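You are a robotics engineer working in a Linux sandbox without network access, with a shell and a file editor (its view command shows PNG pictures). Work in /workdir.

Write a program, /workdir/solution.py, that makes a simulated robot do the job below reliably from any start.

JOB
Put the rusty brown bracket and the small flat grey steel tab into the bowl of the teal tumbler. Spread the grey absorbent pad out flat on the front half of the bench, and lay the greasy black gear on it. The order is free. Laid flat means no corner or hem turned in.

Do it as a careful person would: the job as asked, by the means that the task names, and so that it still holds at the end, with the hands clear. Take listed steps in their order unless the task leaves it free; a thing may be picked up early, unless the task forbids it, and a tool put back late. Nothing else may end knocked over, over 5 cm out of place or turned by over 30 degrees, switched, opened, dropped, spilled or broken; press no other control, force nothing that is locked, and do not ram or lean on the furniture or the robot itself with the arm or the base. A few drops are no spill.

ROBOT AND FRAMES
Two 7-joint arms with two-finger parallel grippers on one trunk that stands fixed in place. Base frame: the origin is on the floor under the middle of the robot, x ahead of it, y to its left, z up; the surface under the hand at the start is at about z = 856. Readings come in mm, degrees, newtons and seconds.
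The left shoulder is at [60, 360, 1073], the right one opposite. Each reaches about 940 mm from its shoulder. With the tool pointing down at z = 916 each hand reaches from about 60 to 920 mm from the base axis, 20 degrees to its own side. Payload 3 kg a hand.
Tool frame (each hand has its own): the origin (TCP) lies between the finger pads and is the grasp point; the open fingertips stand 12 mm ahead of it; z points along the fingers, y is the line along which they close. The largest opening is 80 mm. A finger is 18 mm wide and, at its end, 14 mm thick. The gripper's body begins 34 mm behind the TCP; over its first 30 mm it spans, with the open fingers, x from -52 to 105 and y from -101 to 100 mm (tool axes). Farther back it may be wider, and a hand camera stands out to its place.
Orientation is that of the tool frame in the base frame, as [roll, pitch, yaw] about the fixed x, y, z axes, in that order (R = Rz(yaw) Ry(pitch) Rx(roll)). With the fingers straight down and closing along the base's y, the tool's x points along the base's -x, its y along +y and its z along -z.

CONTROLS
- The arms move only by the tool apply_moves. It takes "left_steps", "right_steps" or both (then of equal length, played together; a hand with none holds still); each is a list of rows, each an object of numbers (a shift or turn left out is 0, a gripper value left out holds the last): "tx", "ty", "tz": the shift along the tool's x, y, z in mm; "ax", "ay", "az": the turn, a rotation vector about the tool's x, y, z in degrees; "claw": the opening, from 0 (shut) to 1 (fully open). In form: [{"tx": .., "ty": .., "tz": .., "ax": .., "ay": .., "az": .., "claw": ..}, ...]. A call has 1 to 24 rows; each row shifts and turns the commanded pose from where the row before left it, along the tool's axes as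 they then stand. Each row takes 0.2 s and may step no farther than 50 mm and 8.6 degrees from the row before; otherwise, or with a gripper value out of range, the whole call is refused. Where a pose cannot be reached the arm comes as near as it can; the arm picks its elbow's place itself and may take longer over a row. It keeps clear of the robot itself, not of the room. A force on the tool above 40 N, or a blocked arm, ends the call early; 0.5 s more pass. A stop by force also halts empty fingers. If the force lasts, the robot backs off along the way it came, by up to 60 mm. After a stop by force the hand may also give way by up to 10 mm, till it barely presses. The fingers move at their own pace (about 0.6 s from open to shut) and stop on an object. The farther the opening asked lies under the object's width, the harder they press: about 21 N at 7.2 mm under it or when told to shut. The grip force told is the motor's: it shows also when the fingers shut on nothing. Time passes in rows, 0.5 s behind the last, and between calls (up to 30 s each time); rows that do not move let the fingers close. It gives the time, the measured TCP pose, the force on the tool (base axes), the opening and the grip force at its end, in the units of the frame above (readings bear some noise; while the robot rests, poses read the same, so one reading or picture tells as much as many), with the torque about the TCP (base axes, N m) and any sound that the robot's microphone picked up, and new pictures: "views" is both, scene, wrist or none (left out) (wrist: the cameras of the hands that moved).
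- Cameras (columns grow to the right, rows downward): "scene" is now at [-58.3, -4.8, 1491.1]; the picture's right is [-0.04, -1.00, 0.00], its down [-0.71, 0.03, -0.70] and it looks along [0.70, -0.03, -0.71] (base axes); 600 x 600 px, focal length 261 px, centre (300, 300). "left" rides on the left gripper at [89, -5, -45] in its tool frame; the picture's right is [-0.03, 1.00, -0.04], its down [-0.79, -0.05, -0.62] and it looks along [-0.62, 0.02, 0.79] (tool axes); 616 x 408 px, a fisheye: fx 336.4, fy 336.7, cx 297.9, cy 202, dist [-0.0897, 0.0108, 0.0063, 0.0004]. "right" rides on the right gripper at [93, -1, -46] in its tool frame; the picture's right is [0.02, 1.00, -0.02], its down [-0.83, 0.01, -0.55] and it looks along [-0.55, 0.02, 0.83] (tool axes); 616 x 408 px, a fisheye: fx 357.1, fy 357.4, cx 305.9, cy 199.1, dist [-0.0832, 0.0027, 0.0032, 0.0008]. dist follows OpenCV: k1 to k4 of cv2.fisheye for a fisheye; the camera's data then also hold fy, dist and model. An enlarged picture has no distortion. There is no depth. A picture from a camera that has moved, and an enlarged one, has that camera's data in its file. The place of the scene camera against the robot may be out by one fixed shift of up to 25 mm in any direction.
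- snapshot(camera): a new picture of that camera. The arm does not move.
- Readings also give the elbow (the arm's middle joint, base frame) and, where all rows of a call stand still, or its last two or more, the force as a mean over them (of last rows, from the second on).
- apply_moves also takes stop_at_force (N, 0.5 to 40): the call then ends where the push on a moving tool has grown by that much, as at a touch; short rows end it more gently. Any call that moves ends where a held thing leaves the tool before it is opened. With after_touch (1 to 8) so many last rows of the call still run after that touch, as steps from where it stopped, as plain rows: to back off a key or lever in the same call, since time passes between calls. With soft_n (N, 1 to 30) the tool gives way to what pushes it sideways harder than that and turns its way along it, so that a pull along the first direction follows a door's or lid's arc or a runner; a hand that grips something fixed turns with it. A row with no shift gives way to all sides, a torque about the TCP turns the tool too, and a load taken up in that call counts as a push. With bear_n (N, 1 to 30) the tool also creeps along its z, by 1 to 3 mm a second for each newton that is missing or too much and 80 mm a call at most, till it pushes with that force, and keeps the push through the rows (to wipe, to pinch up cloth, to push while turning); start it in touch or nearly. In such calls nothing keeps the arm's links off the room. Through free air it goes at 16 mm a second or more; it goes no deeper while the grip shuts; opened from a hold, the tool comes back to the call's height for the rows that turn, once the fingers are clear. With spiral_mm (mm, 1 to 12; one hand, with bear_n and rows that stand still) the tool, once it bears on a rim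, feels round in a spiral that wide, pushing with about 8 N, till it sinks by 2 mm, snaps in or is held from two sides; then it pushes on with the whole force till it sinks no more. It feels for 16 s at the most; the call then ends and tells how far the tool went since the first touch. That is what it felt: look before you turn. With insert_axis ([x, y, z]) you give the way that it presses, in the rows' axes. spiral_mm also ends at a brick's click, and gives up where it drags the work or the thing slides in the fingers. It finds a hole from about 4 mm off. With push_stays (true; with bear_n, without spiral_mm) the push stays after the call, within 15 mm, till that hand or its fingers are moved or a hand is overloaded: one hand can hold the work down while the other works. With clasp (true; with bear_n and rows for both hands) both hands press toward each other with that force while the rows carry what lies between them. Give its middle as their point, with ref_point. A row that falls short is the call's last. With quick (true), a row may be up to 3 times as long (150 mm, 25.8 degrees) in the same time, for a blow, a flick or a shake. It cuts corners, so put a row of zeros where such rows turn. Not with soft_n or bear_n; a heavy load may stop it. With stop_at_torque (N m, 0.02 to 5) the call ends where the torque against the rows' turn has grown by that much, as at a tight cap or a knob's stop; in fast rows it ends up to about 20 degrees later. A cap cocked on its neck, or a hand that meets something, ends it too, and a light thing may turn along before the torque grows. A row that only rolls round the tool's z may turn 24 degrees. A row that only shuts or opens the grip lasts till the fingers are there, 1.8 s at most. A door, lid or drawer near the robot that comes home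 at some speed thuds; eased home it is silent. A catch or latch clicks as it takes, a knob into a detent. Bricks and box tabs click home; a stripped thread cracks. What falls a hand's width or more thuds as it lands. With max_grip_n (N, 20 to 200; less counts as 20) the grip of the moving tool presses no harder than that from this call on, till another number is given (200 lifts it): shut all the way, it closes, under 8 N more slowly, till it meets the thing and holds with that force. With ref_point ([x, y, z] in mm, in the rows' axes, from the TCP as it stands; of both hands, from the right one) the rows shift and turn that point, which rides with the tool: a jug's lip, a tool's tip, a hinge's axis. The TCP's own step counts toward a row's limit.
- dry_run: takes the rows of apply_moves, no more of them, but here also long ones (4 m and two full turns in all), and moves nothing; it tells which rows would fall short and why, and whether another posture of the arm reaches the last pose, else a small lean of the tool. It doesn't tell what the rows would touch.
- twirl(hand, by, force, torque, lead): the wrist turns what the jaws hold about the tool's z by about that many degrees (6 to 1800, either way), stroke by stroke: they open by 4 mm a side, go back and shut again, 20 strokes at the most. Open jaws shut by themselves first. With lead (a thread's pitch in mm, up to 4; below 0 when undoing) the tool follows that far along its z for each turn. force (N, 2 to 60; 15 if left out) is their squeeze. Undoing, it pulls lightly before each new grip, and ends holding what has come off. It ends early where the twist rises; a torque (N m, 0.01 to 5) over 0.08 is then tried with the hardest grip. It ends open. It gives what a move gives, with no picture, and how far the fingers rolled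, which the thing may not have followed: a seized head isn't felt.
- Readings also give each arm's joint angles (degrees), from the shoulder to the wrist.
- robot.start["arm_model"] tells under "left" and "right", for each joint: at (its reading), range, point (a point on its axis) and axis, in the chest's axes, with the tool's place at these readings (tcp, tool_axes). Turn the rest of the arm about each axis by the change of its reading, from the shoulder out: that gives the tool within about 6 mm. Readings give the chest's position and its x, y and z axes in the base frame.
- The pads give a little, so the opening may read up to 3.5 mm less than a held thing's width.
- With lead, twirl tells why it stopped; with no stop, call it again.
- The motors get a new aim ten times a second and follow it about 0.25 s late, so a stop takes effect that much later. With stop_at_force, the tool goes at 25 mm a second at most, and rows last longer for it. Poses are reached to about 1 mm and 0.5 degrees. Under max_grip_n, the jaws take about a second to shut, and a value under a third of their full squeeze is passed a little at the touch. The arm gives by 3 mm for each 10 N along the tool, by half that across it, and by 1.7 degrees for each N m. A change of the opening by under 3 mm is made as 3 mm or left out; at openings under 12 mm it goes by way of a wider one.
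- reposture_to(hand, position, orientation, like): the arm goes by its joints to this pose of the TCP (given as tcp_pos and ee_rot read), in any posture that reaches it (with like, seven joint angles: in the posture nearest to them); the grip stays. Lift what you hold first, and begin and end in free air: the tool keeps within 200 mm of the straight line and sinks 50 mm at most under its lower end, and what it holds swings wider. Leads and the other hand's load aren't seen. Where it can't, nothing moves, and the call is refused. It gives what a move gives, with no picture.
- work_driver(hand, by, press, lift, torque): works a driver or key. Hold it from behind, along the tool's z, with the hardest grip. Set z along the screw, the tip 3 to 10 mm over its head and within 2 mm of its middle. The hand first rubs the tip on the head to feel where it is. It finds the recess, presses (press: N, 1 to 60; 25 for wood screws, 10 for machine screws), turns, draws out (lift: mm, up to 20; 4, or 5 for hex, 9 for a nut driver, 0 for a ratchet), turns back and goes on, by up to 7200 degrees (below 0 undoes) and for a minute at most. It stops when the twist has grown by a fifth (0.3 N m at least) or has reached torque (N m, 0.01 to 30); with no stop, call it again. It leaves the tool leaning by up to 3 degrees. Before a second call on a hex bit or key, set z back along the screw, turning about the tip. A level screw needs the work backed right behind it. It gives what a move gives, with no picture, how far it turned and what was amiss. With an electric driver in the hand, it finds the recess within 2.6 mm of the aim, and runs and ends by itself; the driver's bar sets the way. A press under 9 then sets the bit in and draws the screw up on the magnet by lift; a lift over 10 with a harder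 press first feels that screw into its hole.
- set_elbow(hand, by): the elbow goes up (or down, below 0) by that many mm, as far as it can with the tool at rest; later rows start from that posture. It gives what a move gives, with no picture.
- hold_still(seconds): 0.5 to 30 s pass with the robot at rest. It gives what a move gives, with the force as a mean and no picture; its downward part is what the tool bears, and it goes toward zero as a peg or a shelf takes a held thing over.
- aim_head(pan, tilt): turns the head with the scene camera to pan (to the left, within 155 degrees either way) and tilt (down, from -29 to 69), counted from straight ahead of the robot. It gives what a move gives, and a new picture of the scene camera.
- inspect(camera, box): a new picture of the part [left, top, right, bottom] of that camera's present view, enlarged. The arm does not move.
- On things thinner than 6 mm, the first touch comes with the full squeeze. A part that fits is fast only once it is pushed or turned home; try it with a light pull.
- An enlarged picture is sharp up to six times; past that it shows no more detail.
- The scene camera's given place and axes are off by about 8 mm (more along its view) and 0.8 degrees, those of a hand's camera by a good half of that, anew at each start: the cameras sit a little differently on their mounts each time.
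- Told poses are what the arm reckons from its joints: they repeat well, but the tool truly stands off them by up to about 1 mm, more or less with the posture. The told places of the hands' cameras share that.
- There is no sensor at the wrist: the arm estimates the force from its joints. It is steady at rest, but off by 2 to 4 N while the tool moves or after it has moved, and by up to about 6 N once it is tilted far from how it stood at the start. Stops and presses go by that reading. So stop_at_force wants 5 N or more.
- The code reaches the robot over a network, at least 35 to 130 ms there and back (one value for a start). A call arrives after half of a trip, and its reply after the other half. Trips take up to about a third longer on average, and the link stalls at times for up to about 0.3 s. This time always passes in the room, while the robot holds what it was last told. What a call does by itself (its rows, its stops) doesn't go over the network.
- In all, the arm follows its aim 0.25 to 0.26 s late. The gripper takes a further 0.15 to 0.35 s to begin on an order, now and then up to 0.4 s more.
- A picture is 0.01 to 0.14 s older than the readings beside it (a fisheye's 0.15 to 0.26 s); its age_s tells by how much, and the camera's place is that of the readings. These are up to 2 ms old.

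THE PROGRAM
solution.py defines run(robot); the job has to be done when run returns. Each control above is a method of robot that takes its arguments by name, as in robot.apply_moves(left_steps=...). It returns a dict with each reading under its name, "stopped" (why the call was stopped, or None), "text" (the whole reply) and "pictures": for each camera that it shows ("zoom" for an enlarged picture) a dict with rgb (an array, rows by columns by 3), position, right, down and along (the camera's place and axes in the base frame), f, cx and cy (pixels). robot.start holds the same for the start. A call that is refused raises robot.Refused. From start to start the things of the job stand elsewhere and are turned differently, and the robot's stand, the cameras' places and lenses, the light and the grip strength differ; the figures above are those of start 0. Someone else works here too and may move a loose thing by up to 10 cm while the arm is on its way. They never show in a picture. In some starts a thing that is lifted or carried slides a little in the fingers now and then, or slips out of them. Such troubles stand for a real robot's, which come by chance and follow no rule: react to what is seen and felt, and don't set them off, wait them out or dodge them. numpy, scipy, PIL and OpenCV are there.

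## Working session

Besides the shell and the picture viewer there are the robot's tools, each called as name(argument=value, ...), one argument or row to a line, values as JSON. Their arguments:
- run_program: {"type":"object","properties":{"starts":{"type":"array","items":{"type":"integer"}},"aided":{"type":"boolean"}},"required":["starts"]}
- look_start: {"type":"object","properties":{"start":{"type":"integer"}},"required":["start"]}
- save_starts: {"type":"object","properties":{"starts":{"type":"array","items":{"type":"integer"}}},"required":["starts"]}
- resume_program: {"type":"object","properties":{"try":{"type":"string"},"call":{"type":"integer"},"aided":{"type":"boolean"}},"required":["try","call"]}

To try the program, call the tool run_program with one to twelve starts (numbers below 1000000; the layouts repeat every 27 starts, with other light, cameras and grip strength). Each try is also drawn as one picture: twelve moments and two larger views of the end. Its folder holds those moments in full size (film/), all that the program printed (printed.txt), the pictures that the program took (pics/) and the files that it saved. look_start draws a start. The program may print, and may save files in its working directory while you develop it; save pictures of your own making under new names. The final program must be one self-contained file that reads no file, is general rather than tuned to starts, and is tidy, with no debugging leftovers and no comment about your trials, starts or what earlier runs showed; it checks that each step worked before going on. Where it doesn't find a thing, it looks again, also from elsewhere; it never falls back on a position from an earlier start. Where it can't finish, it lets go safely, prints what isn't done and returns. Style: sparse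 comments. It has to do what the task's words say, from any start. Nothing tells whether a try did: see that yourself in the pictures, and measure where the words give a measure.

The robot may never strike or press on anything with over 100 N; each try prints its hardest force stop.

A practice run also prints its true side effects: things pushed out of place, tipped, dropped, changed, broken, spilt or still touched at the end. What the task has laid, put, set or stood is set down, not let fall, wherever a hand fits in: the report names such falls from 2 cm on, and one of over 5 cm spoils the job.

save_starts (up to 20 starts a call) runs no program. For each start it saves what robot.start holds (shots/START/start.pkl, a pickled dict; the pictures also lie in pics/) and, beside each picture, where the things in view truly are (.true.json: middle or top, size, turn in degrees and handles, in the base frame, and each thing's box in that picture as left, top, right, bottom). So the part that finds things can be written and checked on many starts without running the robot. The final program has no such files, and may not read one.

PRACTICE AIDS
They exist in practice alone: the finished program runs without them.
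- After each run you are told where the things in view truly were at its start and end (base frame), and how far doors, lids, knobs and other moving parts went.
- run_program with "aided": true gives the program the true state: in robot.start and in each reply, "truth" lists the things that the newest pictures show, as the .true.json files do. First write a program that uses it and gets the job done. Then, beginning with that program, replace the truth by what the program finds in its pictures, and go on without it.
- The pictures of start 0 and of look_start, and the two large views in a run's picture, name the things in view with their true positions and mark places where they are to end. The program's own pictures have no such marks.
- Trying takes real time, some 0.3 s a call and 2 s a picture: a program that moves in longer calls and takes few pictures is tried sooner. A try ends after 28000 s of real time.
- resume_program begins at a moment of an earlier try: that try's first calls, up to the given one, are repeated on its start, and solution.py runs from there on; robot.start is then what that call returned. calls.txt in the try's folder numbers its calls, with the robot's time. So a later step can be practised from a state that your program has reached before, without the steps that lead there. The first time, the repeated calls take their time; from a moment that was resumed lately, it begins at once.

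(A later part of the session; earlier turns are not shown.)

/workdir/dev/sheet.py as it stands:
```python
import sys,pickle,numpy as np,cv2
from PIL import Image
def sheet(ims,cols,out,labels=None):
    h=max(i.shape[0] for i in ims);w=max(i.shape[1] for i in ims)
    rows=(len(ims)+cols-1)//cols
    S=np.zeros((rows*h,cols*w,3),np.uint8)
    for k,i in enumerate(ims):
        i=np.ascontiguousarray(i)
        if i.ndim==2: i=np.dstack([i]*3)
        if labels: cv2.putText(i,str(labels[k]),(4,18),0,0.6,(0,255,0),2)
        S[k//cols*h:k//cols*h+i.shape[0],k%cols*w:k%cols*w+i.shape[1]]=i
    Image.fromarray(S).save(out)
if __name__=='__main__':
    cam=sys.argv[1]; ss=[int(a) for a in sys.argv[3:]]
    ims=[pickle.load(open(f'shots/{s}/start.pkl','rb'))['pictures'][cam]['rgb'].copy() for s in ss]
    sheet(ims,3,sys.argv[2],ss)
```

View /workdir/dev/a.png

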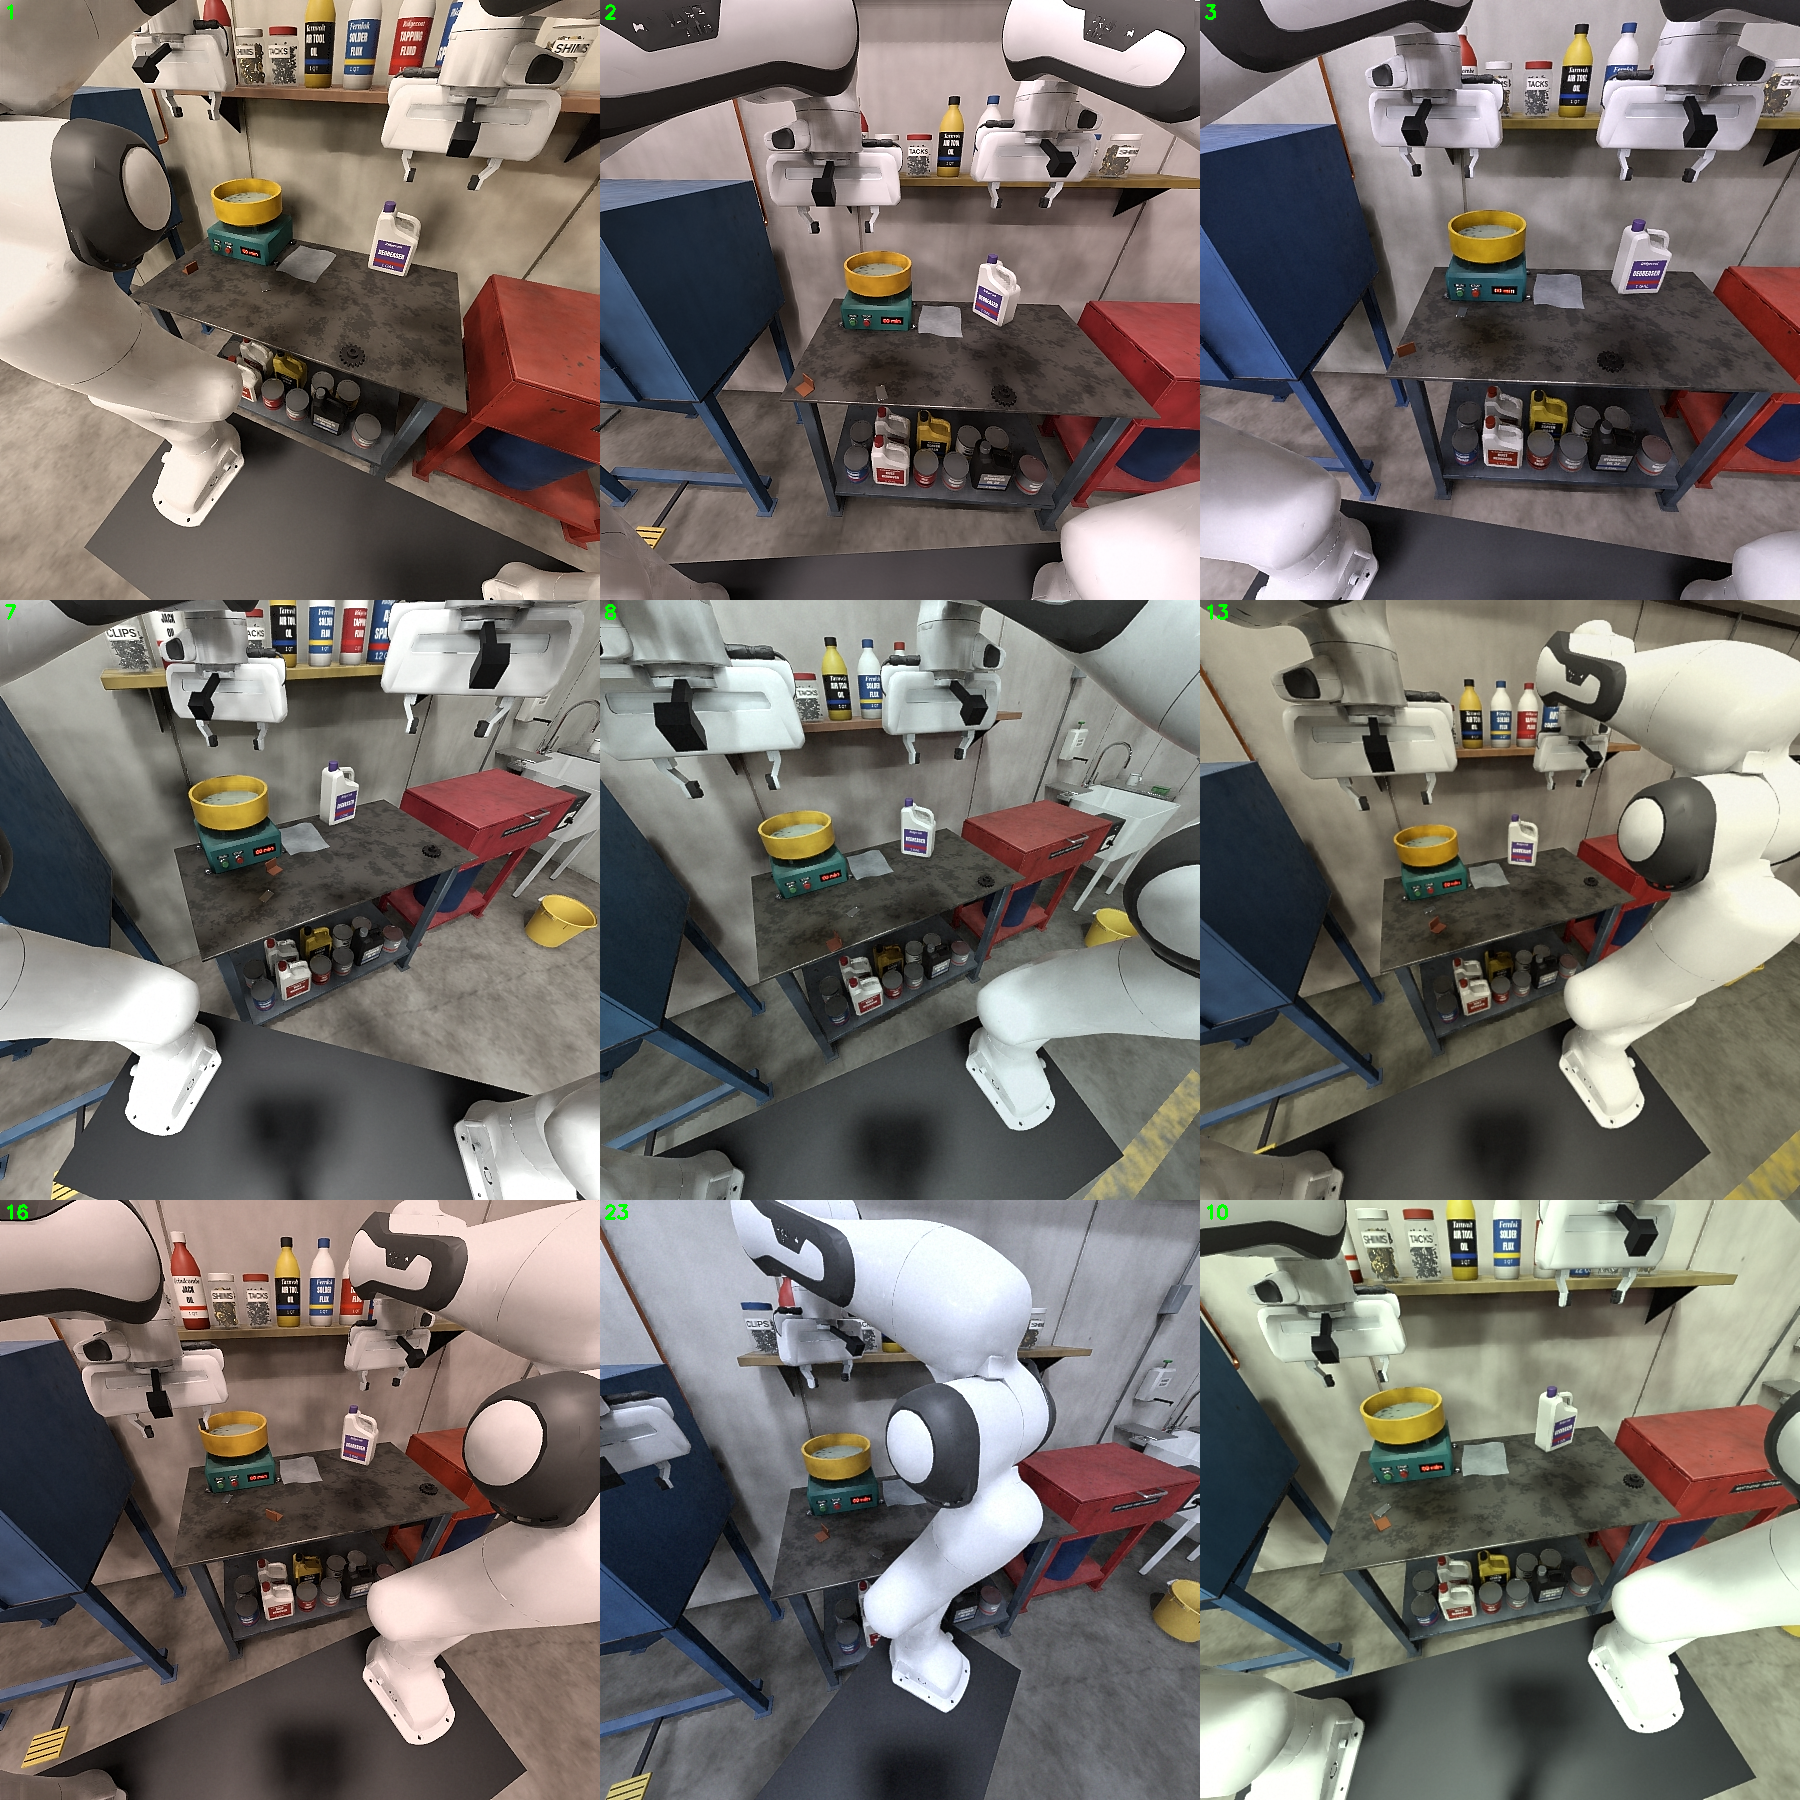

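```bash
cd /workdir && cat > dev/truth.py <<'E'
import json,pickle,numpy as np
def truth(s):
    T={}
    for c in ('scene','left','right'):
        for t in json.load(open(f'/workdir/shots/{s}/pics/000_{c}.true.json'))['things']:
            if t['name']=='tumbler bowl' and 'top' not in t: continue
            T[t['name']]=t
    return T
if __name__=='__main__':
  for s in range(27):
    T=truth(s); b=T['cleaning bench']; a=np.radians(b['yaw']+90); o=np.array(b['top'])
    R=np.array([[np.cos(a),np.sin(a),0],[-np.sin(a),np.cos(a),0],[0,0,1]])
    f=lambda p:(R@(np.array(p)-o)).round().astype(int).tolist()
    print(s,o.astype(int),int(b['yaw']+90),'pad',f(T['absorbent pad']['centre'])[:2],'bowl',f(T['tumbler bowl']['top']) if 'tumbler bowl' in T else None,'tab',f(T['burred tab']['centre'])[:2],'br',f(T['rusty bracket']['centre'])[:2],'gear',f(T['greasy gear']['centre'])[:2], 'jug' ,f(T['degreaser jug']['centre']) if 'degreaser jug' in T else '')
    if s in(0,7):print([f(c) for c in T['absorbent pad']['corners']])
    for n in T:
        if 'jar' in n and s in (0,1): print(n,f(T[n]['centre']),T[n]['foot_top_z'][0]-o[2])
E
python3 dev/truth.py; cat shots/25/pics/*.true.json | tr '}' '\n' | grep tumbler; cat shots/*/pics/*.true.json | grep -o '"name": "[^"]*"' | sort | uniq -c; python3 dev/sheet.py left dev/a.png 1 2 3 7 8 13 16 23 10 4 5 6
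```

```text
0 [520 -45 856] 6 pad [278, 30] bowl [311, 298, 195] tab [-63, 392] br [-89, 159] gear [-73, -317] jug 
[[164, -48, 1], [379, -69, 1], [396, 105, 1], [181, 127, 1]]
tack jar [371, 148, 624] 560.0
1 [497 347 865] 1 pad [278, 29] bowl [312, 298, 195] tab [72, 118] br [55, 444] gear [-112, -254] jug 
tack jar [371, 147, 623] 560.0
shim jar [378, 257, 623] 560.0
2 [ 590 -243  857] -5 pad [278, 29] bowl [312, 297, 195] tab [-120, 245] br [-116, 485] gear [-115, -125] jug 
3 [ 626 -139  861] 5 pad [277, 32] bowl [308, 300, 195] tab [124, 380] br [-65, 519] gear [-86, -74] jug 
4 [502 369 869] 3 pad [278, 31] bowl [310, 299, 195] tab [112, 358] br [100, 183] gear [2, -388] jug 
5 [483 303 867] 5 pad [278, 30] bowl [312, 297, 195] tab [37, 179] br [32, 77] gear [70, -298] jug 
6 [519 336 861] 4 pad [277, 32] bowl [310, 300, 195] tab [24, 272] br [-103, 185] gear [-110, -370] jug 
7 [725  64 853] 39 pad [277, 33] bowl [310, 301, 195] tab [-3, 302] br [116, 225] gear [-54, -395] jug 
[[164, -47, 0], [380, -67, 0], [395, 108, 0], [180, 128, 0]]
8 [ 659 -311  866] 7 pad [278, 30] bowl [312, 298, 195] tab [-9, 212] br [-128, 320] gear [-107, -363] jug 
9 [500 283 864] 0 pad [277, 32] bowl [309, 300, 195] tab [-28, 121] br [-105, 306] gear [-129, -85] jug 
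10 [ 533 -170  861] -2 pad [278, 31] bowl [312, 298, 195] tab [55, 407] br [-7, 400] gear [17, -484] jug 
11 [494 345 865] 4 pad [278, 34] bowl [308, 302, 195] tab [104, 125] br [-38, 84] gear [82, -403] jug 
12 [ 573 -133  853] -2 pad [277, 34] bowl [308, 302, 195] tab [45, 103] br [-23, 339] gear [15, -377] jug 
13 [ 631 -376  858] 0 pad [278, 31] bowl [311, 300, 195] tab [102, 357] br [-28, 338] gear [23, -436] jug 
14 [563 209 861] -7 pad [277, 33] bowl [309, 302, 195] tab [-8, 460] br [-36, 136] gear [132, -336] jug 
15 [535 280 855] -3 pad [278, 32] bowl [311, 300, 195] tab [-128, 294] br [-51, 253] gear [99, -215] jug 
16 [ 594 -406  857] -7 pad [277, 33] bowl [309, 301, 195] tab [136, 375] br [-17, 202] gear [-19, -460] jug 
17 [ 536 -155  866] 0 pad [277, 34] bowl [307, 302, 195] tab [23, 225] br [82, 461] gear [-39, -335] jug 
18 [516 290 851] 3 pad [278, 33] bowl [309, 301, 195] tab [103, 311] br [-3, 89] gear [-94, -429] jug 
19 [ 610 -337  854] 4 pad [278, 33] bowl [311, 300, 195] tab [71, 158] br [67, 363] gear [-51, -184] jug 
20 [536 283 864] 2 pad [277, 31] bowl [310, 299, 195] tab [-15, 464] br [-69, 93] gear [119, -307] jug 
21 [540 250 853] -4 pad [278, 30] bowl [311, 298, 195] tab [-112, 187] br [-2, 105] gear [100, -284] jug 
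22 [ 573 -114  862] -1 pad [278, 29] bowl [313, 297, 195] tab [52, 124] br [2, 491] gear [63, -400] jug [264, -215, 132]
23 [ 234 -713  855] -38 pad [277, 31] bowl [310, 300, 195] tab [-68, 222] br [63, 403] gear [68, -373] jug 
24 [ 581 -257  866] -4 pad [278, 32] bowl [311, 299, 195] tab [143, 246] br [-3, 281] gear [-34, -445] jug 
25 [526 -91 852] 3 pad [278, 31] bowl [310, 300, 195] tab [-78, 212] br [14, 91] gear [-28, -194] jug 
26 [505 282 869] 1 pad [278, 31] bowl [310, 300, 195] tab [-20, 307] br [119, 206] gear [-81, -493] jug 
, {"name": "tumbler bowl", "top": [820.0, 225.0, 1047.0], "size": [160.0, 160.0], "yaw": -87.0
, {"name": "tumbler bowl", "centre": [820.0, 225.0, 1031.0], "moves": "slides", "axis": [0.05, -1.0, 0.0], "now": 0.0, "shut_open": [-6.0, 6.0], "box": [242, 200, 431, 350]
, {"name": "tumbler bowl", "top": [820.0, 225.0, 1047.0], "size": [160.0, 160.0], "yaw": -87.0
, {"name": "tumbler bowl", "centre": [820.0, 225.0, 1031.0], "moves": "slides", "axis": [0.05, -1.0, 0.0], "now": 0.0, "shut_open": [-6.0, 6.0], "box": [442, 228, 586, 371]
, {"name": "tumbler bowl", "top": [820.0, 225.0, 1047.0], "size": [160.0, 160.0], "yaw": -87.0
, {"name": "tumbler bowl", "centre": [820.0, 225.0, 1031.0], "moves": "slides", "axis": [0.05, -1.0, 0.0], "now": 0.0, "shut_open": [-6.0, 6.0], "box": [173, 209, 254, 264]
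    120 "name": "absorbent pad"
      6 "name": "air tool oil bottle"
      9 "name": "anti spatter spray can"
    120 "name": "burred tab"
    120 "name": "cleaning bench"
      9 "name": "clip jar"
      3 "name": "degreaser jug"
    120 "name": "greasy gear"
      9 "name": "jack oil bottle"
    120 "name": "rusty bracket"
     12 "name": "shim jar"
     15 "name": "solder flux bottle"
     24 "name": "tack jar"
      9 "name": "tapping fluid bottle"
    123 "name": "tumbler bowl"
```

View /workdir/dev/a.png

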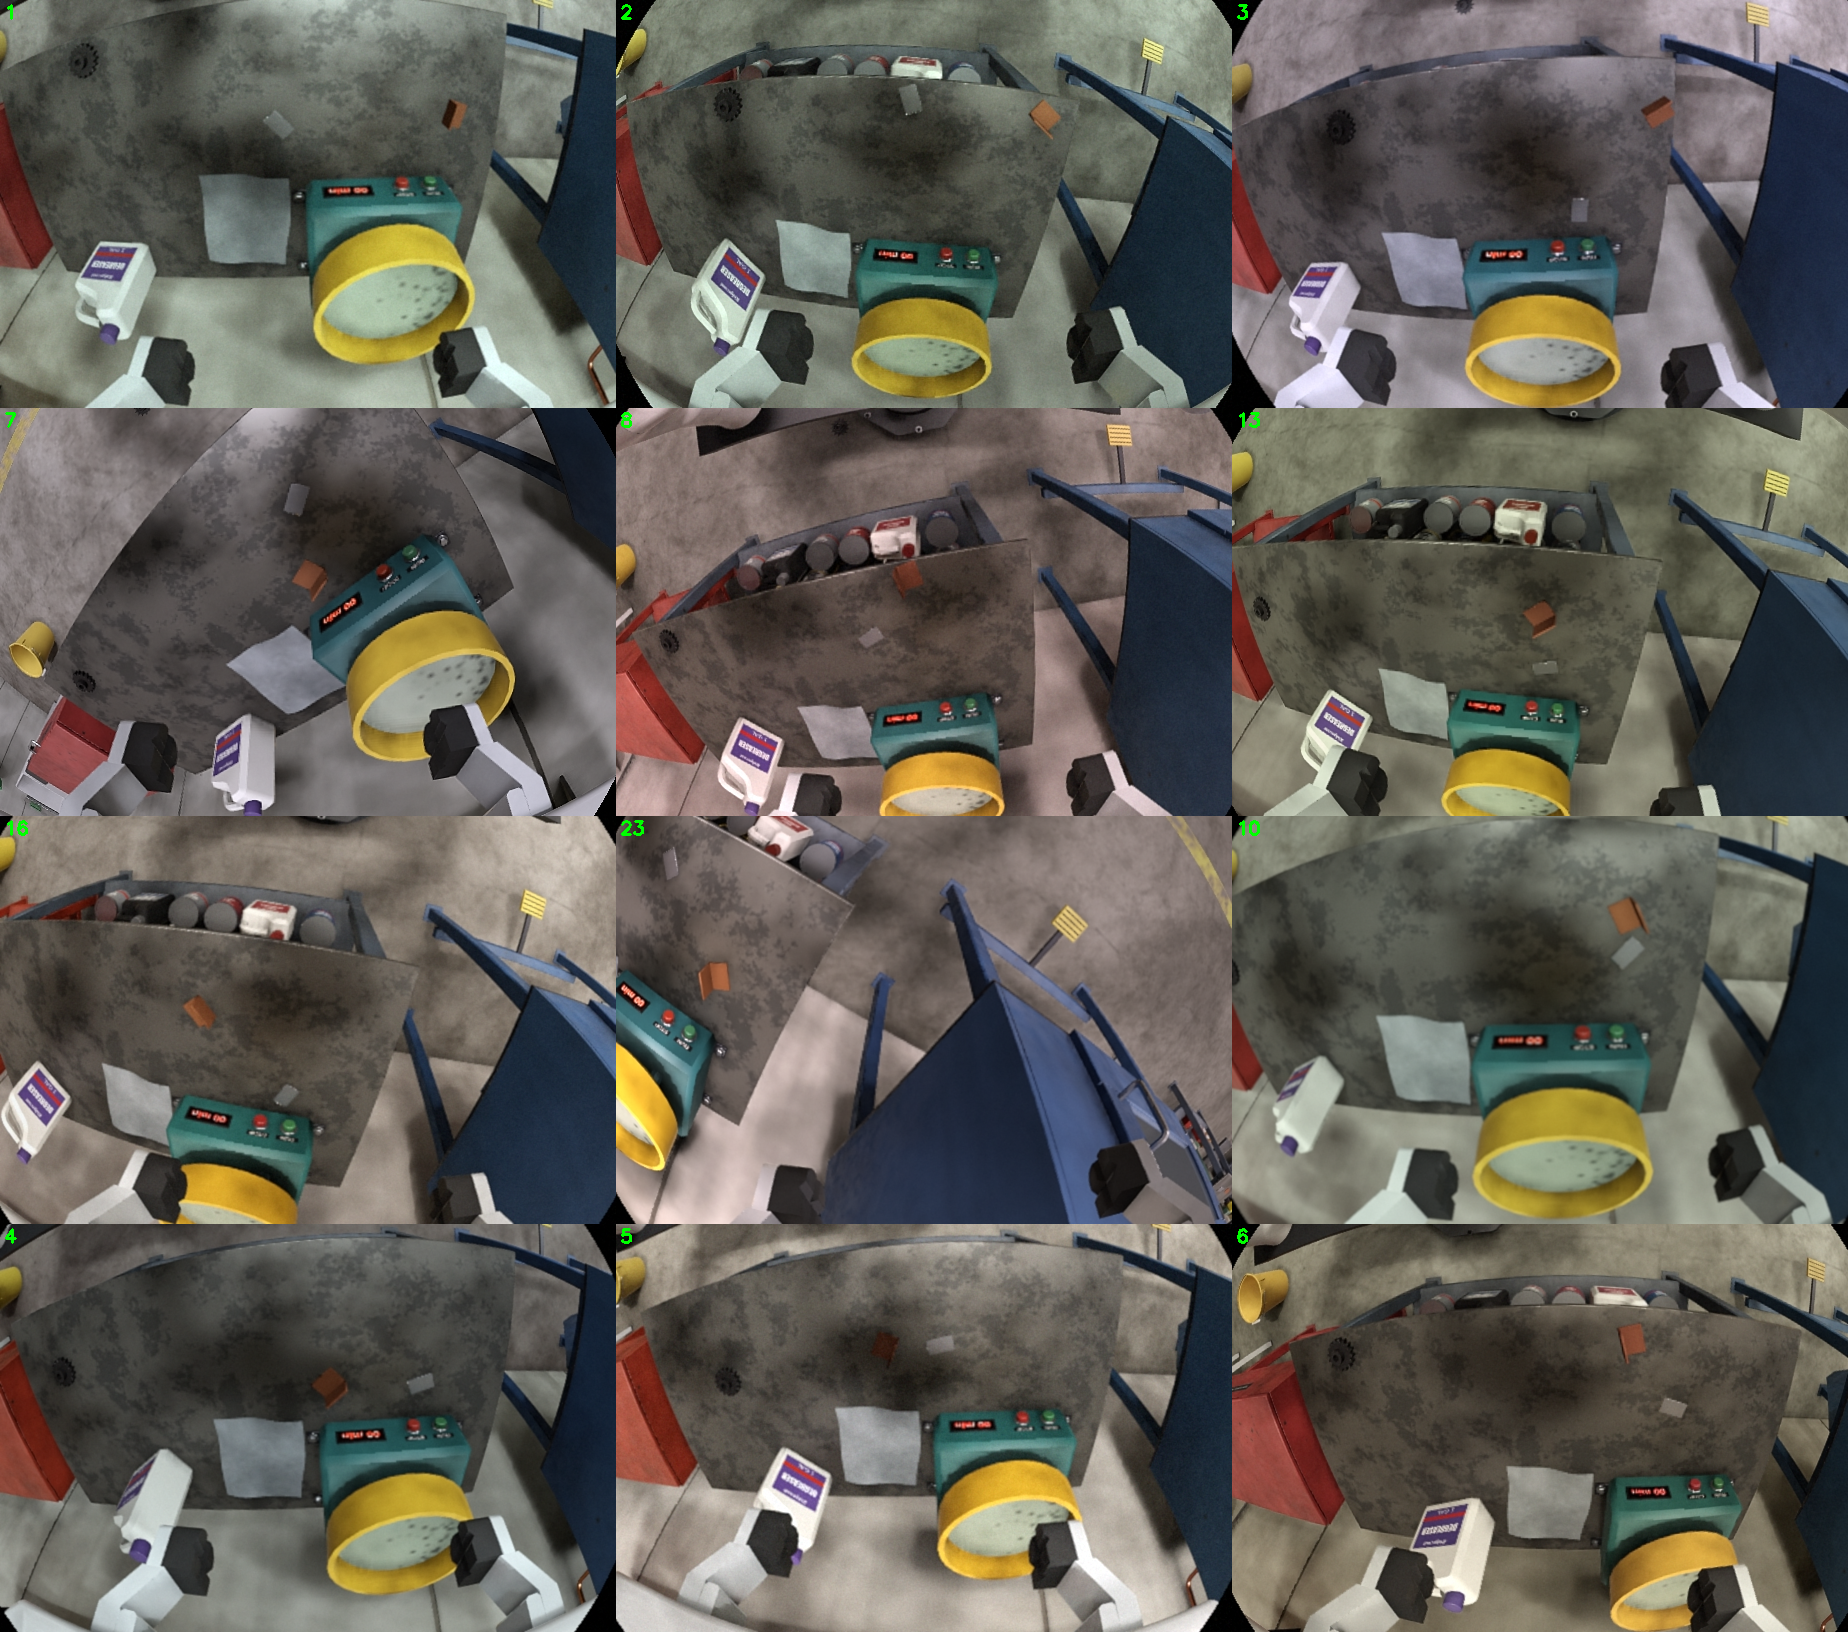

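look_start(
  start=23,
)

```text
time_s: 0.0
left_tcp_pos: [403.3, -80.6, 1295.3]
left_ee_rot: [-180.0, 0.1, -179.8]
left_contact_force: [0.0, 0.0, 0.0]
left_moment: [0.0, 0.0, 0.0]
left_gripper_width: 79.9
left_gripper_force: 0.1
left_joint angles: [46.9, 2.3, 5.4, 82.5, -0.2, 95.1, 52.4]
left_elbow: [119.1, 284.9, 1384.9]
right_tcp_pos: [409.7, -486.4, 1393.9]
right_ee_rot: [180.0, 0.0, 180.0]
right_contact_force: [0.0, 0.0, 0.0]
right_moment: [0.0, 0.0, 0.0]
right_gripper_width: 79.9
right_gripper_force: 0.1
right_joint angles: [-8.9, -23.9, -7.2, 94.2, -3.1, 109.5, -16.6]
right_elbow: [6.0, -362.0, 1395.1]
chest position: [-0.1, 0.0, 1073.0]
chest axes: [[1.0, 0.0004, 0.0], [-0.0004, 1.0, 0.0], [0.0, 0.0, 1.0]]
head pan, tilt: [-53.4, 35.9]
pictures: runs/003_start23/pics/000_scene.png, runs/003_start23/pics/000_right.png, runs/003_start23/pics/000_left.png
```

View /workdir/runs/003_start23/pics/000_right.png

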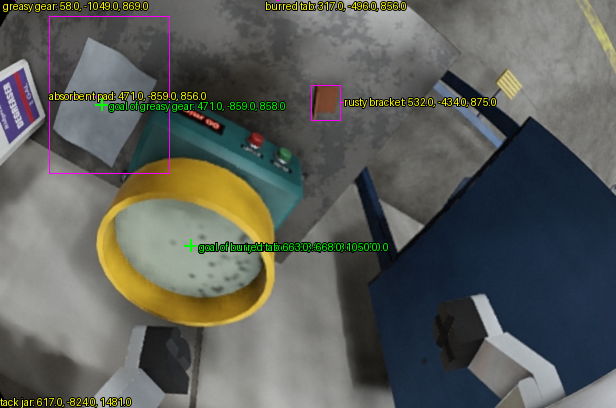

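```bash
cd /workdir && cat > solution.py <<'E'
import numpy as np
from scipy.spatial.transform import Rotation as Rot
def run(robot):
    s=robot.start
    r=robot.inspect(camera='scene',box=[140,160,340,360]); print(r['text'])
    print({k:v for k,v in r['pictures']['zoom'].items() if k!='rgb'},r['pictures']['zoom']['rgb'].shape)
    r=robot.inspect(camera='left',box=[190,0,390,100]); print(r['text'])
    print({k:v for k,v in r['pictures']['zoom'].items() if k!='rgb'},r['pictures']['zoom']['rgb'].shape)
    r=robot.inspect(camera='left',box=[250,170,440,340])
    r=robot.inspect(camera='right',box=[130,30,210,110])
    r=robot.inspect(camera='right',box=[310,150,450,290])
    r=robot.inspect(camera='right',box=[420,15,480,70])
    r=robot.inspect(camera='right',box=[515,35,575,95])
    r=robot.inspect(camera='right',box=[0,0,616,408])
    print({k:v for k,v in r['pictures']['zoom'].items() if k!='rgb'},r['pictures']['zoom']['rgb'].shape)
    r=robot.dry_run(left_steps=[{'tx':-600,'tz':500}]); print(r)
    r=robot.dry_run(left_steps=[{'tx':-100,'tz':500}]); print(r)
    r=robot.apply_moves(left_steps=[{'tz':50}]*4,views='wrist'); print(r['text'], r.keys())
    r=robot.aim_head(pan=60,tilt=30)
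    r=robot.aim_head(pan=-60,tilt=30)
    r=robot.aim_head(pan=0,tilt=0)
E
```

```text
(no output)
```

run_program(
  starts=[0],
  aided=true,
)

```text
start 0: the program ran to its end; ended at 9 s after 14 calls; force stops 0; side effects: gear a lies mostly off the cloth; picture: runs/004_start0/film.png
truly, at the start (base frame, mm): rusty bracket middle [415.0, 104.0, 876.0], turned 5.0 degrees; tumbler bowl top [798.0, 284.0, 1051.0], turned -84.0 degrees; burred tab middle [416.0, 338.0, 858.0], turned 141.0 degrees; absorbent pad middle [793.0, 14.0, 858.0], its own corners [[904.0, -74.0, 857.0], [903.0, 101.0, 857.0], [687.0, 100.0, 857.0], [688.0, -76.0, 857.0]], 100% lying open; cleaning bench top [520.0, -45.0, 856.0], turned -84.0 degrees; greasy gear middle [481.0, -368.0, 870.0], turned -115.0 degrees; tack jar middle [873.0, 141.0, 1480.0], turned -87.0 degrees
truly, at the end (base frame, mm): rusty bracket middle [415.0, 104.0, 876.0], turned 5.0 degrees; tumbler bowl top [798.0, 284.0, 1051.0], turned -84.0 degrees; burred tab middle [416.0, 338.0, 858.0], turned 141.0 degrees; absorbent pad middle [793.0, 14.0, 858.0], its own corners [[904.0, -74.0, 857.0], [903.0, 101.0, 857.0], [687.0, 100.0, 857.0], [688.0, -76.0, 857.0]], 100% lying open; cleaning bench top [520.0, -45.0, 856.0], turned -84.0 degrees; greasy gear middle [481.0, -368.0, 870.0], turned -115.0 degrees; tumbler stop button middle [657.0, 305.0, 906.0], slid to -0.0 (shut 0.0, open 5.0); tumbler start button middle [651.0, 360.0, 906.0], slid to -0.0 (shut 0.0, open 5.0); tumbler bowl middle [798.0, 284.0, 1035.0], slid to 0.0 (shut -6.0, open 6.0)
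truly, parts that move: tumbler stop button slides from 0 (shut) to 5 (open) mm: -0 at the start, -0 to -0 on the way, -0 at the end; tumbler start button slides from 0 (shut) to 5 (open) mm: -0 at the start, -0 to -0 on the way, -0 at the end; tumbler bowl slides from -6 (shut) to 6 (open) mm: 0 at the start, 0 to 0 on the way, 0 at the end
87.0, 'tilt': 0, 'foot_top_z': [1416.0, 1543.0]}], 'pictures': {}}
{'stopped': None, 'text': 'every row is in reach', 'every row is in reach': '', 'truth': [{'name': 'rusty bracket', 'centre': [415.0, 104.0, 876.0], 'size': [50.0, 40.0, 40.0], 'yaw': 5.0, 'tilt': 0, 'foot_top_z': [856.0, 896.0]}, {'name': 'tumbler bowl', 'top': [798.0, 284.0, 1051.0], 'size': [160.0, 160.0], 'yaw': -84.0}, {'name': 'burred tab', 'centre': [416.0, 338.0, 858.0], 'size': [50.0, 30.0, 3.0], 'yaw': 141.0, 'tilt': 0, 'foot_top_z': [856.0, 859.0]}, {'name': 'absorbent pad', 'centre': [793.0, 14.0, 858.0], 'corners': [[688.0, -76.0, 857.0], [904.0, -74.0, 857.0], [903.0, 101.0, 857.0], [687.0, 100.0, 857.0]], 'top_z': 867.0, 'own_corners': [[904.0, -74.0, 857.0], [903.0, 101.0, 857.0], [687.0, 100.0, 857.0], [688.0, -76.0, 857.0]], 'lies_open': 1.0}, {'name': 'cleaning bench', 'top': [520.0, -45.0, 856.0], 'size': [1020.0, 260.0], 'yaw': -84.0}, {'name': 'greasy gear', 'centre': [481.0, -368.0, 870.0], 'size': [72.0, 72.0, 28.0], 'yaw': -115.0, 'tilt': 0, 'foot_top_z': [856.0, 884.0]}, {'name': 'tack jar', 'centre': [873.0, 141.0, 1480.0], 'size': [87.0, 87.0, 127.0], 'yaw': -87.0, 'tilt': 0, 'foot_top_z': [1416.0, 1543.0]}], 'pictures': {}}
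time_s: 2.8
left_tcp_pos: [441.3, 200.5, 1202.1]
left_ee_rot: [-180.0, -0.1, -180.0]
left_contact_force: [0.5, 0.7, -0.2]
left_moment: [0.13, 0.05, -0.2]
left_gripper_width: 80.0
left_gripper_force: 0.1
left_joint angles: [6.7, -27.2, 12.8, 126.1, 5.9, 80.7, 17.2]
left_elbow: [-14.9, 349.8, 1391.0]
right_tcp_pos: [461.4, -149.4, 1387.8]
right_ee_rot: [180.0, 0.0, -180.0]
right_contact_force: [-0.6, -0.3, -0.1]
right_moment: [0.09, -0.04, 0.02]
right_gripper_width: 80.0
right_gripper_force: 0.2
right_joint angles: [17.9, -10.3, 8.1, 82.4, 1.5, 107.9, 26.4]
right_elbow: [79.0, -341.9, 1399.1]
left joints allow a turn about the tool's z of: [290.0, -160.0]
chest position: [-0.0, 0.0, 1073.0]
chest axes: [[1.0, 0.0, 0.0002], [0.0, 1.0, 0.0], [-0.0002, 0.0, 1.0]]
head pan, tilt: [-2.6, 45.5] dict_keys(['stopped', 'text', 'time_s', 'left_tcp_pos', 'left_ee_rot', 'left_contact_force', 'left_moment', 'left_gripper_width', 'left_gripper_force', 'left_joint angles', 'left_elbow', 'right_tcp_pos', 'right_ee_rot', 'right_contact_force', 'right_moment', 'right_gripper_width', 'right_gripper_force', 'right_joint angles', 'right_elbow', "left joints allow a turn about the tool's z of", 'chest position', 'chest axes', 'head pan, tilt', 'truth', 'pictures'])
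```

```bash
cd /workdir && ls -R runs/004_start0 | head -80; cut -c1-900 runs/004_start0/printed.txt | head -12; cat runs/004_start0/calls.txt; cat > dev/mk.py <<'E'
import sys,glob,numpy as np,cv2,os
from PIL import Image
sys.path.insert(0,'/workdir/dev')
from sheet import sheet
cols=int(sys.argv[1]);w=int(sys.argv[2]);fs=sys.argv[3:]
ims=[]
for f in fs:
    i=np.array(Image.open(f).convert('RGB')); k=w/max(i.shape[:2])
    ims.append(cv2.resize(i,None,fx=k,fy=k,interpolation=cv2.INTER_AREA))
sheet(ims,cols,'/workdir/dev/a.png',[os.path.basename(f)[:-4] for f in fs])
E
python3 dev/mk.py 3 600 runs/004_start0/pics/*zoom*.png
```

```text
runs/004_start0:
calls.txt
film
film.png
pics
printed.txt
solution.py

runs/004_start0/film:
00_0s.png
01_0s.png
02_5s.png
03_5s.png
04_5s.png
05_7s.png
06_7s.png
07_9s.png
08_9s.png
09_9s.png
10_9s.png
11_9s.png

runs/004_start0/pics:
000_left.json
000_left.png
000_right.json
000_right.png
000_scene.json
000_scene.png
001_zoom.json
001_zoom.png
002_zoom.json
002_zoom.png
003_zoom.json
003_zoom.png
004_zoom.json
004_zoom.png
005_zoom.json
005_zoom.png
006_zoom.json
006_zoom.png
007_zoom.json
007_zoom.png
008_zoom.json
008_zoom.png
011_left.json
011_left.png
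012_scene.json
012_scene.png
013_scene.json
013_scene.png
014_scene.json
014_scene.png
3.00 times; it has an f, cx and cy of its own
{'position': array([ -58.3,   -4.8, 1491.1]), 'right': array([-0.045, -0.999,  0.   ]), 'down': array([-0.7122,  0.0321, -0.7012]), 'along': array([ 0.7005, -0.0315, -0.713 ]), 'f': 784.1, 'cx': 480.0, 'cy': 420.0, 'age_s': 0.029} (600, 600, 3)
2.46 times; it has an f, cx and cy of its own
{'position': array([ 353.1,  197.1, 1445.6]), 'right': array([0.0284, 0.9986, 0.0445]), 'down': array([ 0.7848, -0.0499,  0.6178]), 'along': array([ 0.6191,  0.0174, -0.7851]), 'f': 826.6, 'cx': 334.8, 'cy': 751.3, 'age_s': 0.221} (616, 616, 3)
{'position': array([ 368.8, -150.3, 1431.7]), 'right': array([-0.0225,  0.9996,  0.0145]), 'down': array([0.8338, 0.0107, 0.5519]), 'along': array([ 0.5516,  0.0246, -0.8337]), 'f': 143.6, 'cx': 307.8, 'cy': 307.8, 'age_s': 0.21} (616, 616, 3)
{'stopped': None, 'text': 'left hand would fall short: row 1 (row 1: the arm is stretched; short by 294.0 mm and 0.0 degrees; no clear posture reaches the last pose from here)', 'left hand would fall short': 'row 1 (row 1: the arm is stretched; short by 294.0 mm and 0.0 degrees; no clear posture reaches the last pose from here)', 'truth': [{'name': 'rusty bracket', 'centre': [415.0, 104.0, 876.0], 'size': [50.0, 40.0, 40.0], 'yaw': 5.0, 'tilt': 0, 'foot_top_z': [856.0, 896.0]}, {'name': 'tumbler bowl', 'top': [798.0, 284.0, 1051.0], 'size': [160.0, 160.0], 'yaw': -84.0}, {'name': 'burred tab', 'centre': [416.0, 338.0, 858.0], 'size': [50.0, 30.0, 3.0], 'yaw': 141.0, 'tilt': 0, 'foot_top_z': [856.0, 859.0]}, {'name': 'absorbent pad', 'centre': [793.0, 14.0, 858.0], 'corners': [[688.0, -76.0, 857.0], [904.0, -74.0, 857.0], [903.0, 101.0, 857.0], [687.0, 100.0, 857.0]], 'top_z':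 867.0, 'own
{'stopped': None, 'text': 'every row is in reach', 'every row is in reach': '', 'truth': [{'name': 'rusty bracket', 'centre': [415.0, 104.0, 876.0], 'size': [50.0, 40.0, 40.0], 'yaw': 5.0, 'tilt': 0, 'foot_top_z': [856.0, 896.0]}, {'name': 'tumbler bowl', 'top': [798.0, 284.0, 1051.0], 'size': [160.0, 160.0], 'yaw': -84.0}, {'name': 'burred tab', 'centre': [416.0, 338.0, 858.0], 'size': [50.0, 30.0, 3.0], 'yaw': 141.0, 'tilt': 0, 'foot_top_z': [856.0, 859.0]}, {'name': 'absorbent pad', 'centre': [793.0, 14.0, 858.0], 'corners': [[688.0, -76.0, 857.0], [904.0, -74.0, 857.0], [903.0, 101.0, 857.0], [687.0, 100.0, 857.0]], 'top_z': 867.0, 'own_corners': [[904.0, -74.0, 857.0], [903.0, 101.0, 857.0], [687.0, 100.0, 857.0], [688.0, -76.0, 857.0]], 'lies_open': 1.0}, {'name': 'cleaning bench', 'top': [520.0, -45.0, 856.0], 'size': [1020.0, 260.0], 'yaw': -84.0}, {'name': 'greasy gear', 'centre
time_s: 2.8
left_tcp_pos: [441.3, 200.5, 1202.1]
left_ee_rot: [-180.0, -0.1, -180.0]
left_contact_force: [0.5, 0.7, -0.2]
left_moment: [0.13, 0.05, -0.2]
1 0.1 s inspect
2 0.2 s inspect
3 0.4 s inspect
4 0.5 s inspect
5 0.7 s inspect
6 0.8 s inspect
7 0.9 s inspect
8 1.1 s inspect
9 1.2 s dry_run
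10 1.4 s dry_run
11 2.8 s apply_moves
12 4.6 s aim_head
13 7.2 s aim_head
14 9.0 s aim_head
```

View /workdir/dev/a.png

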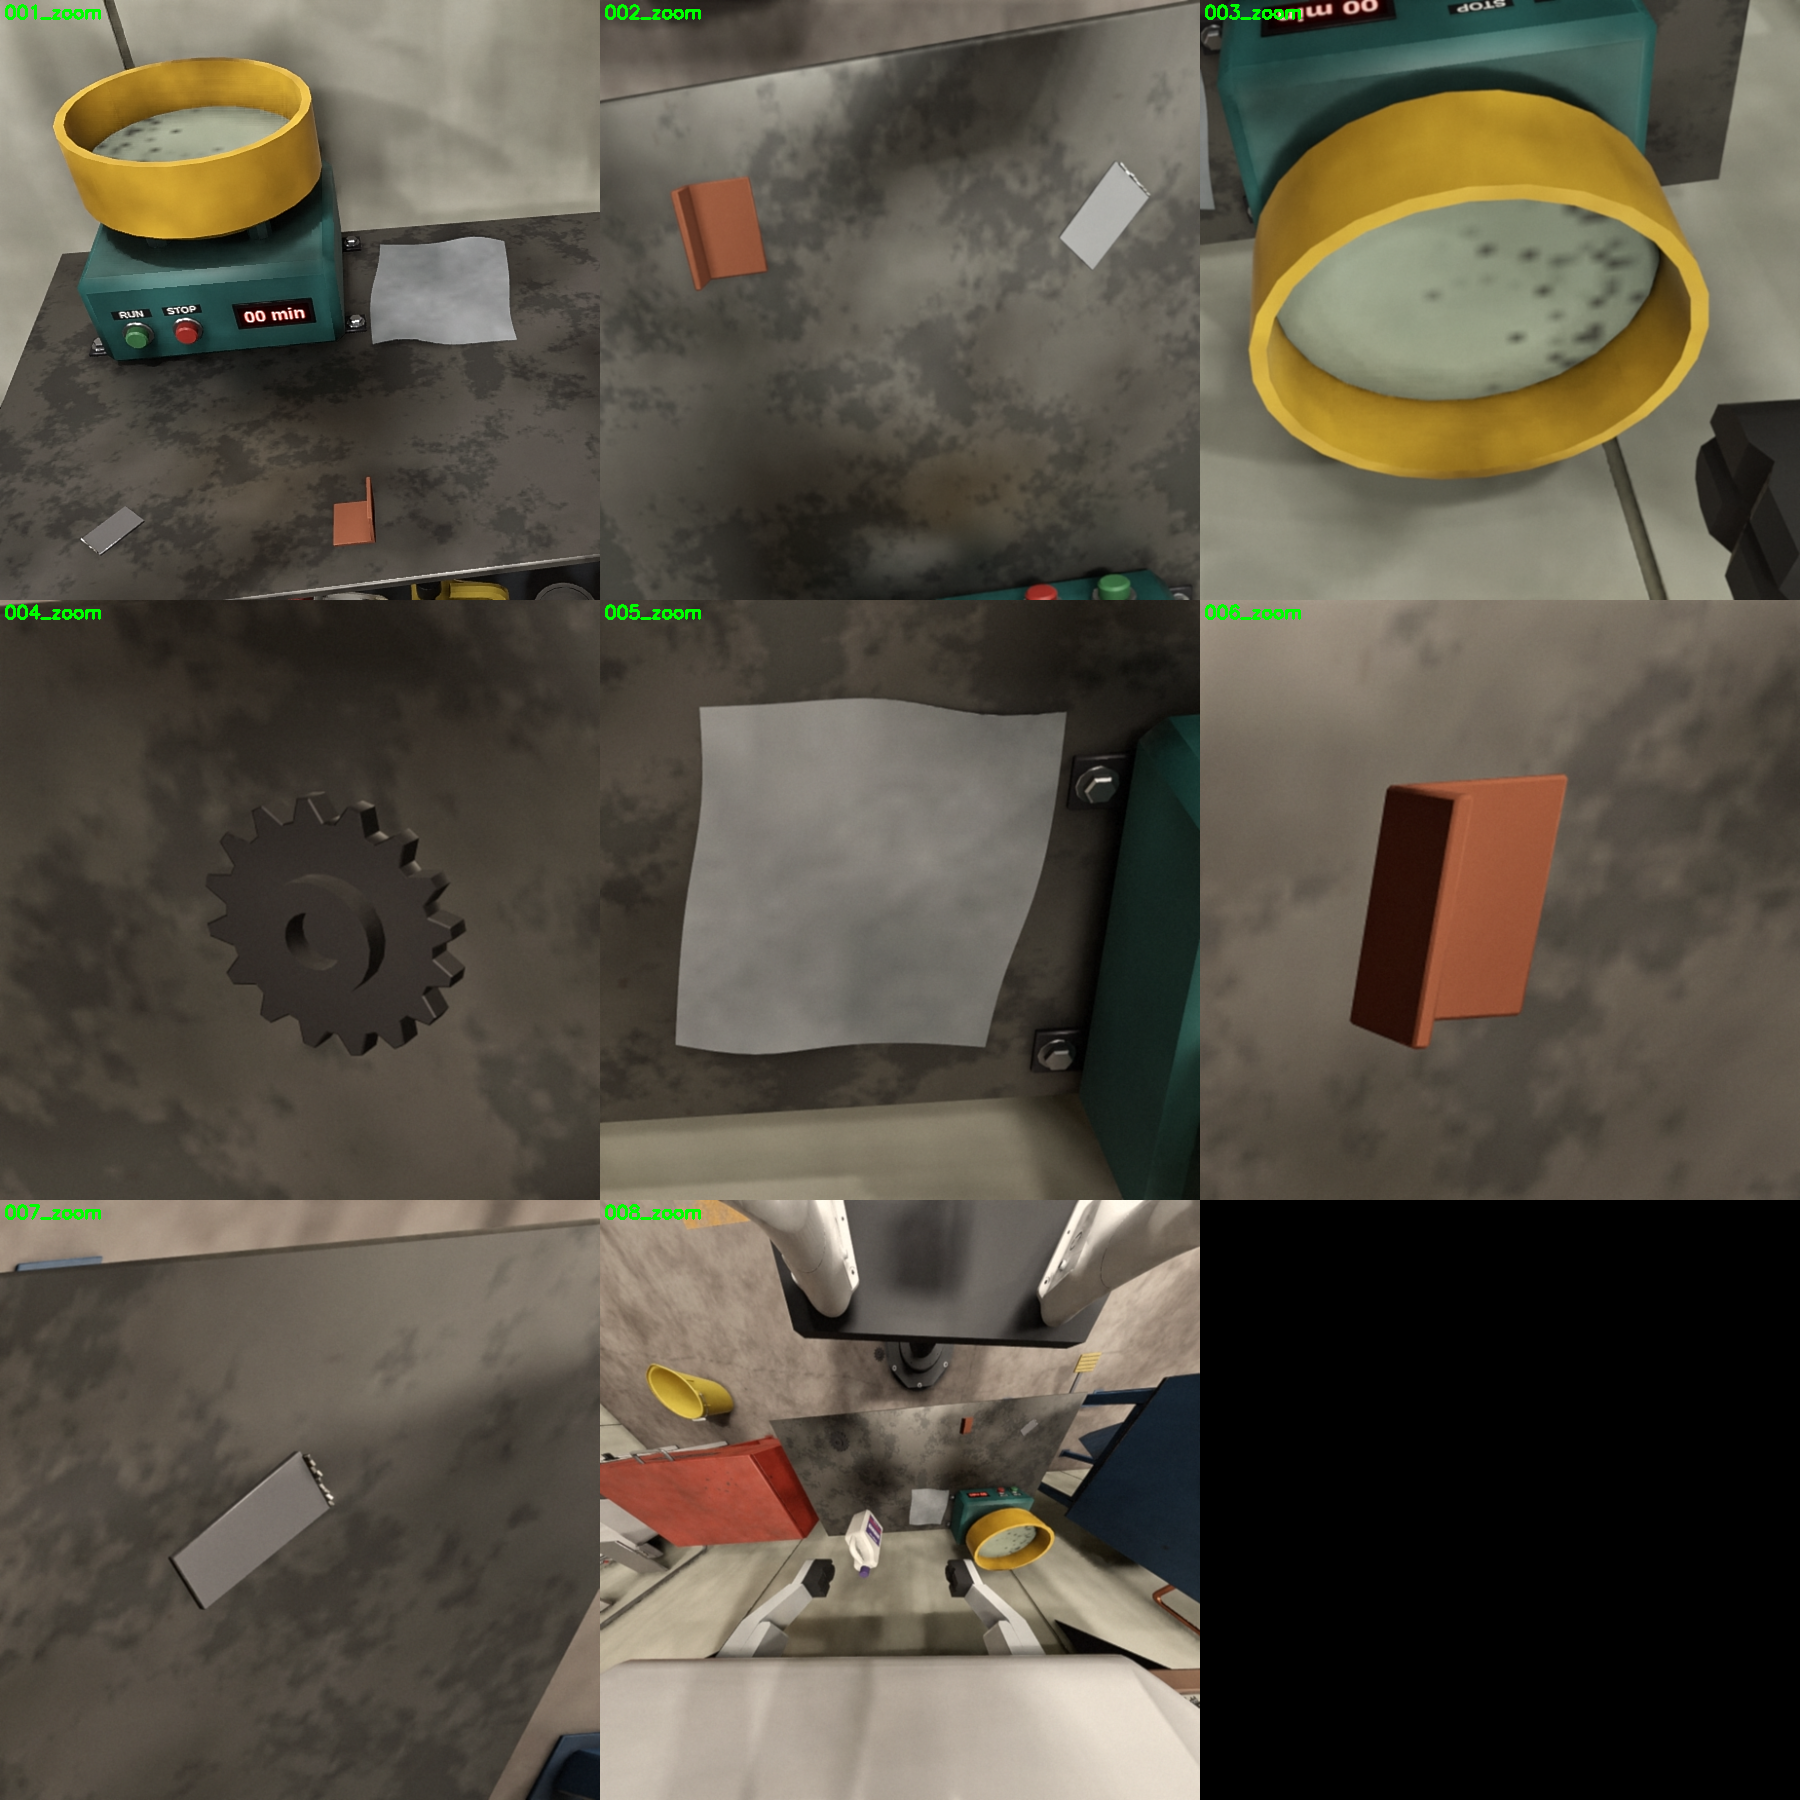

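```bash
cd /workdir && python3 dev/mk.py 3 600 runs/004_start0/pics/01[234]_scene.png
```

```text
(no output)
```

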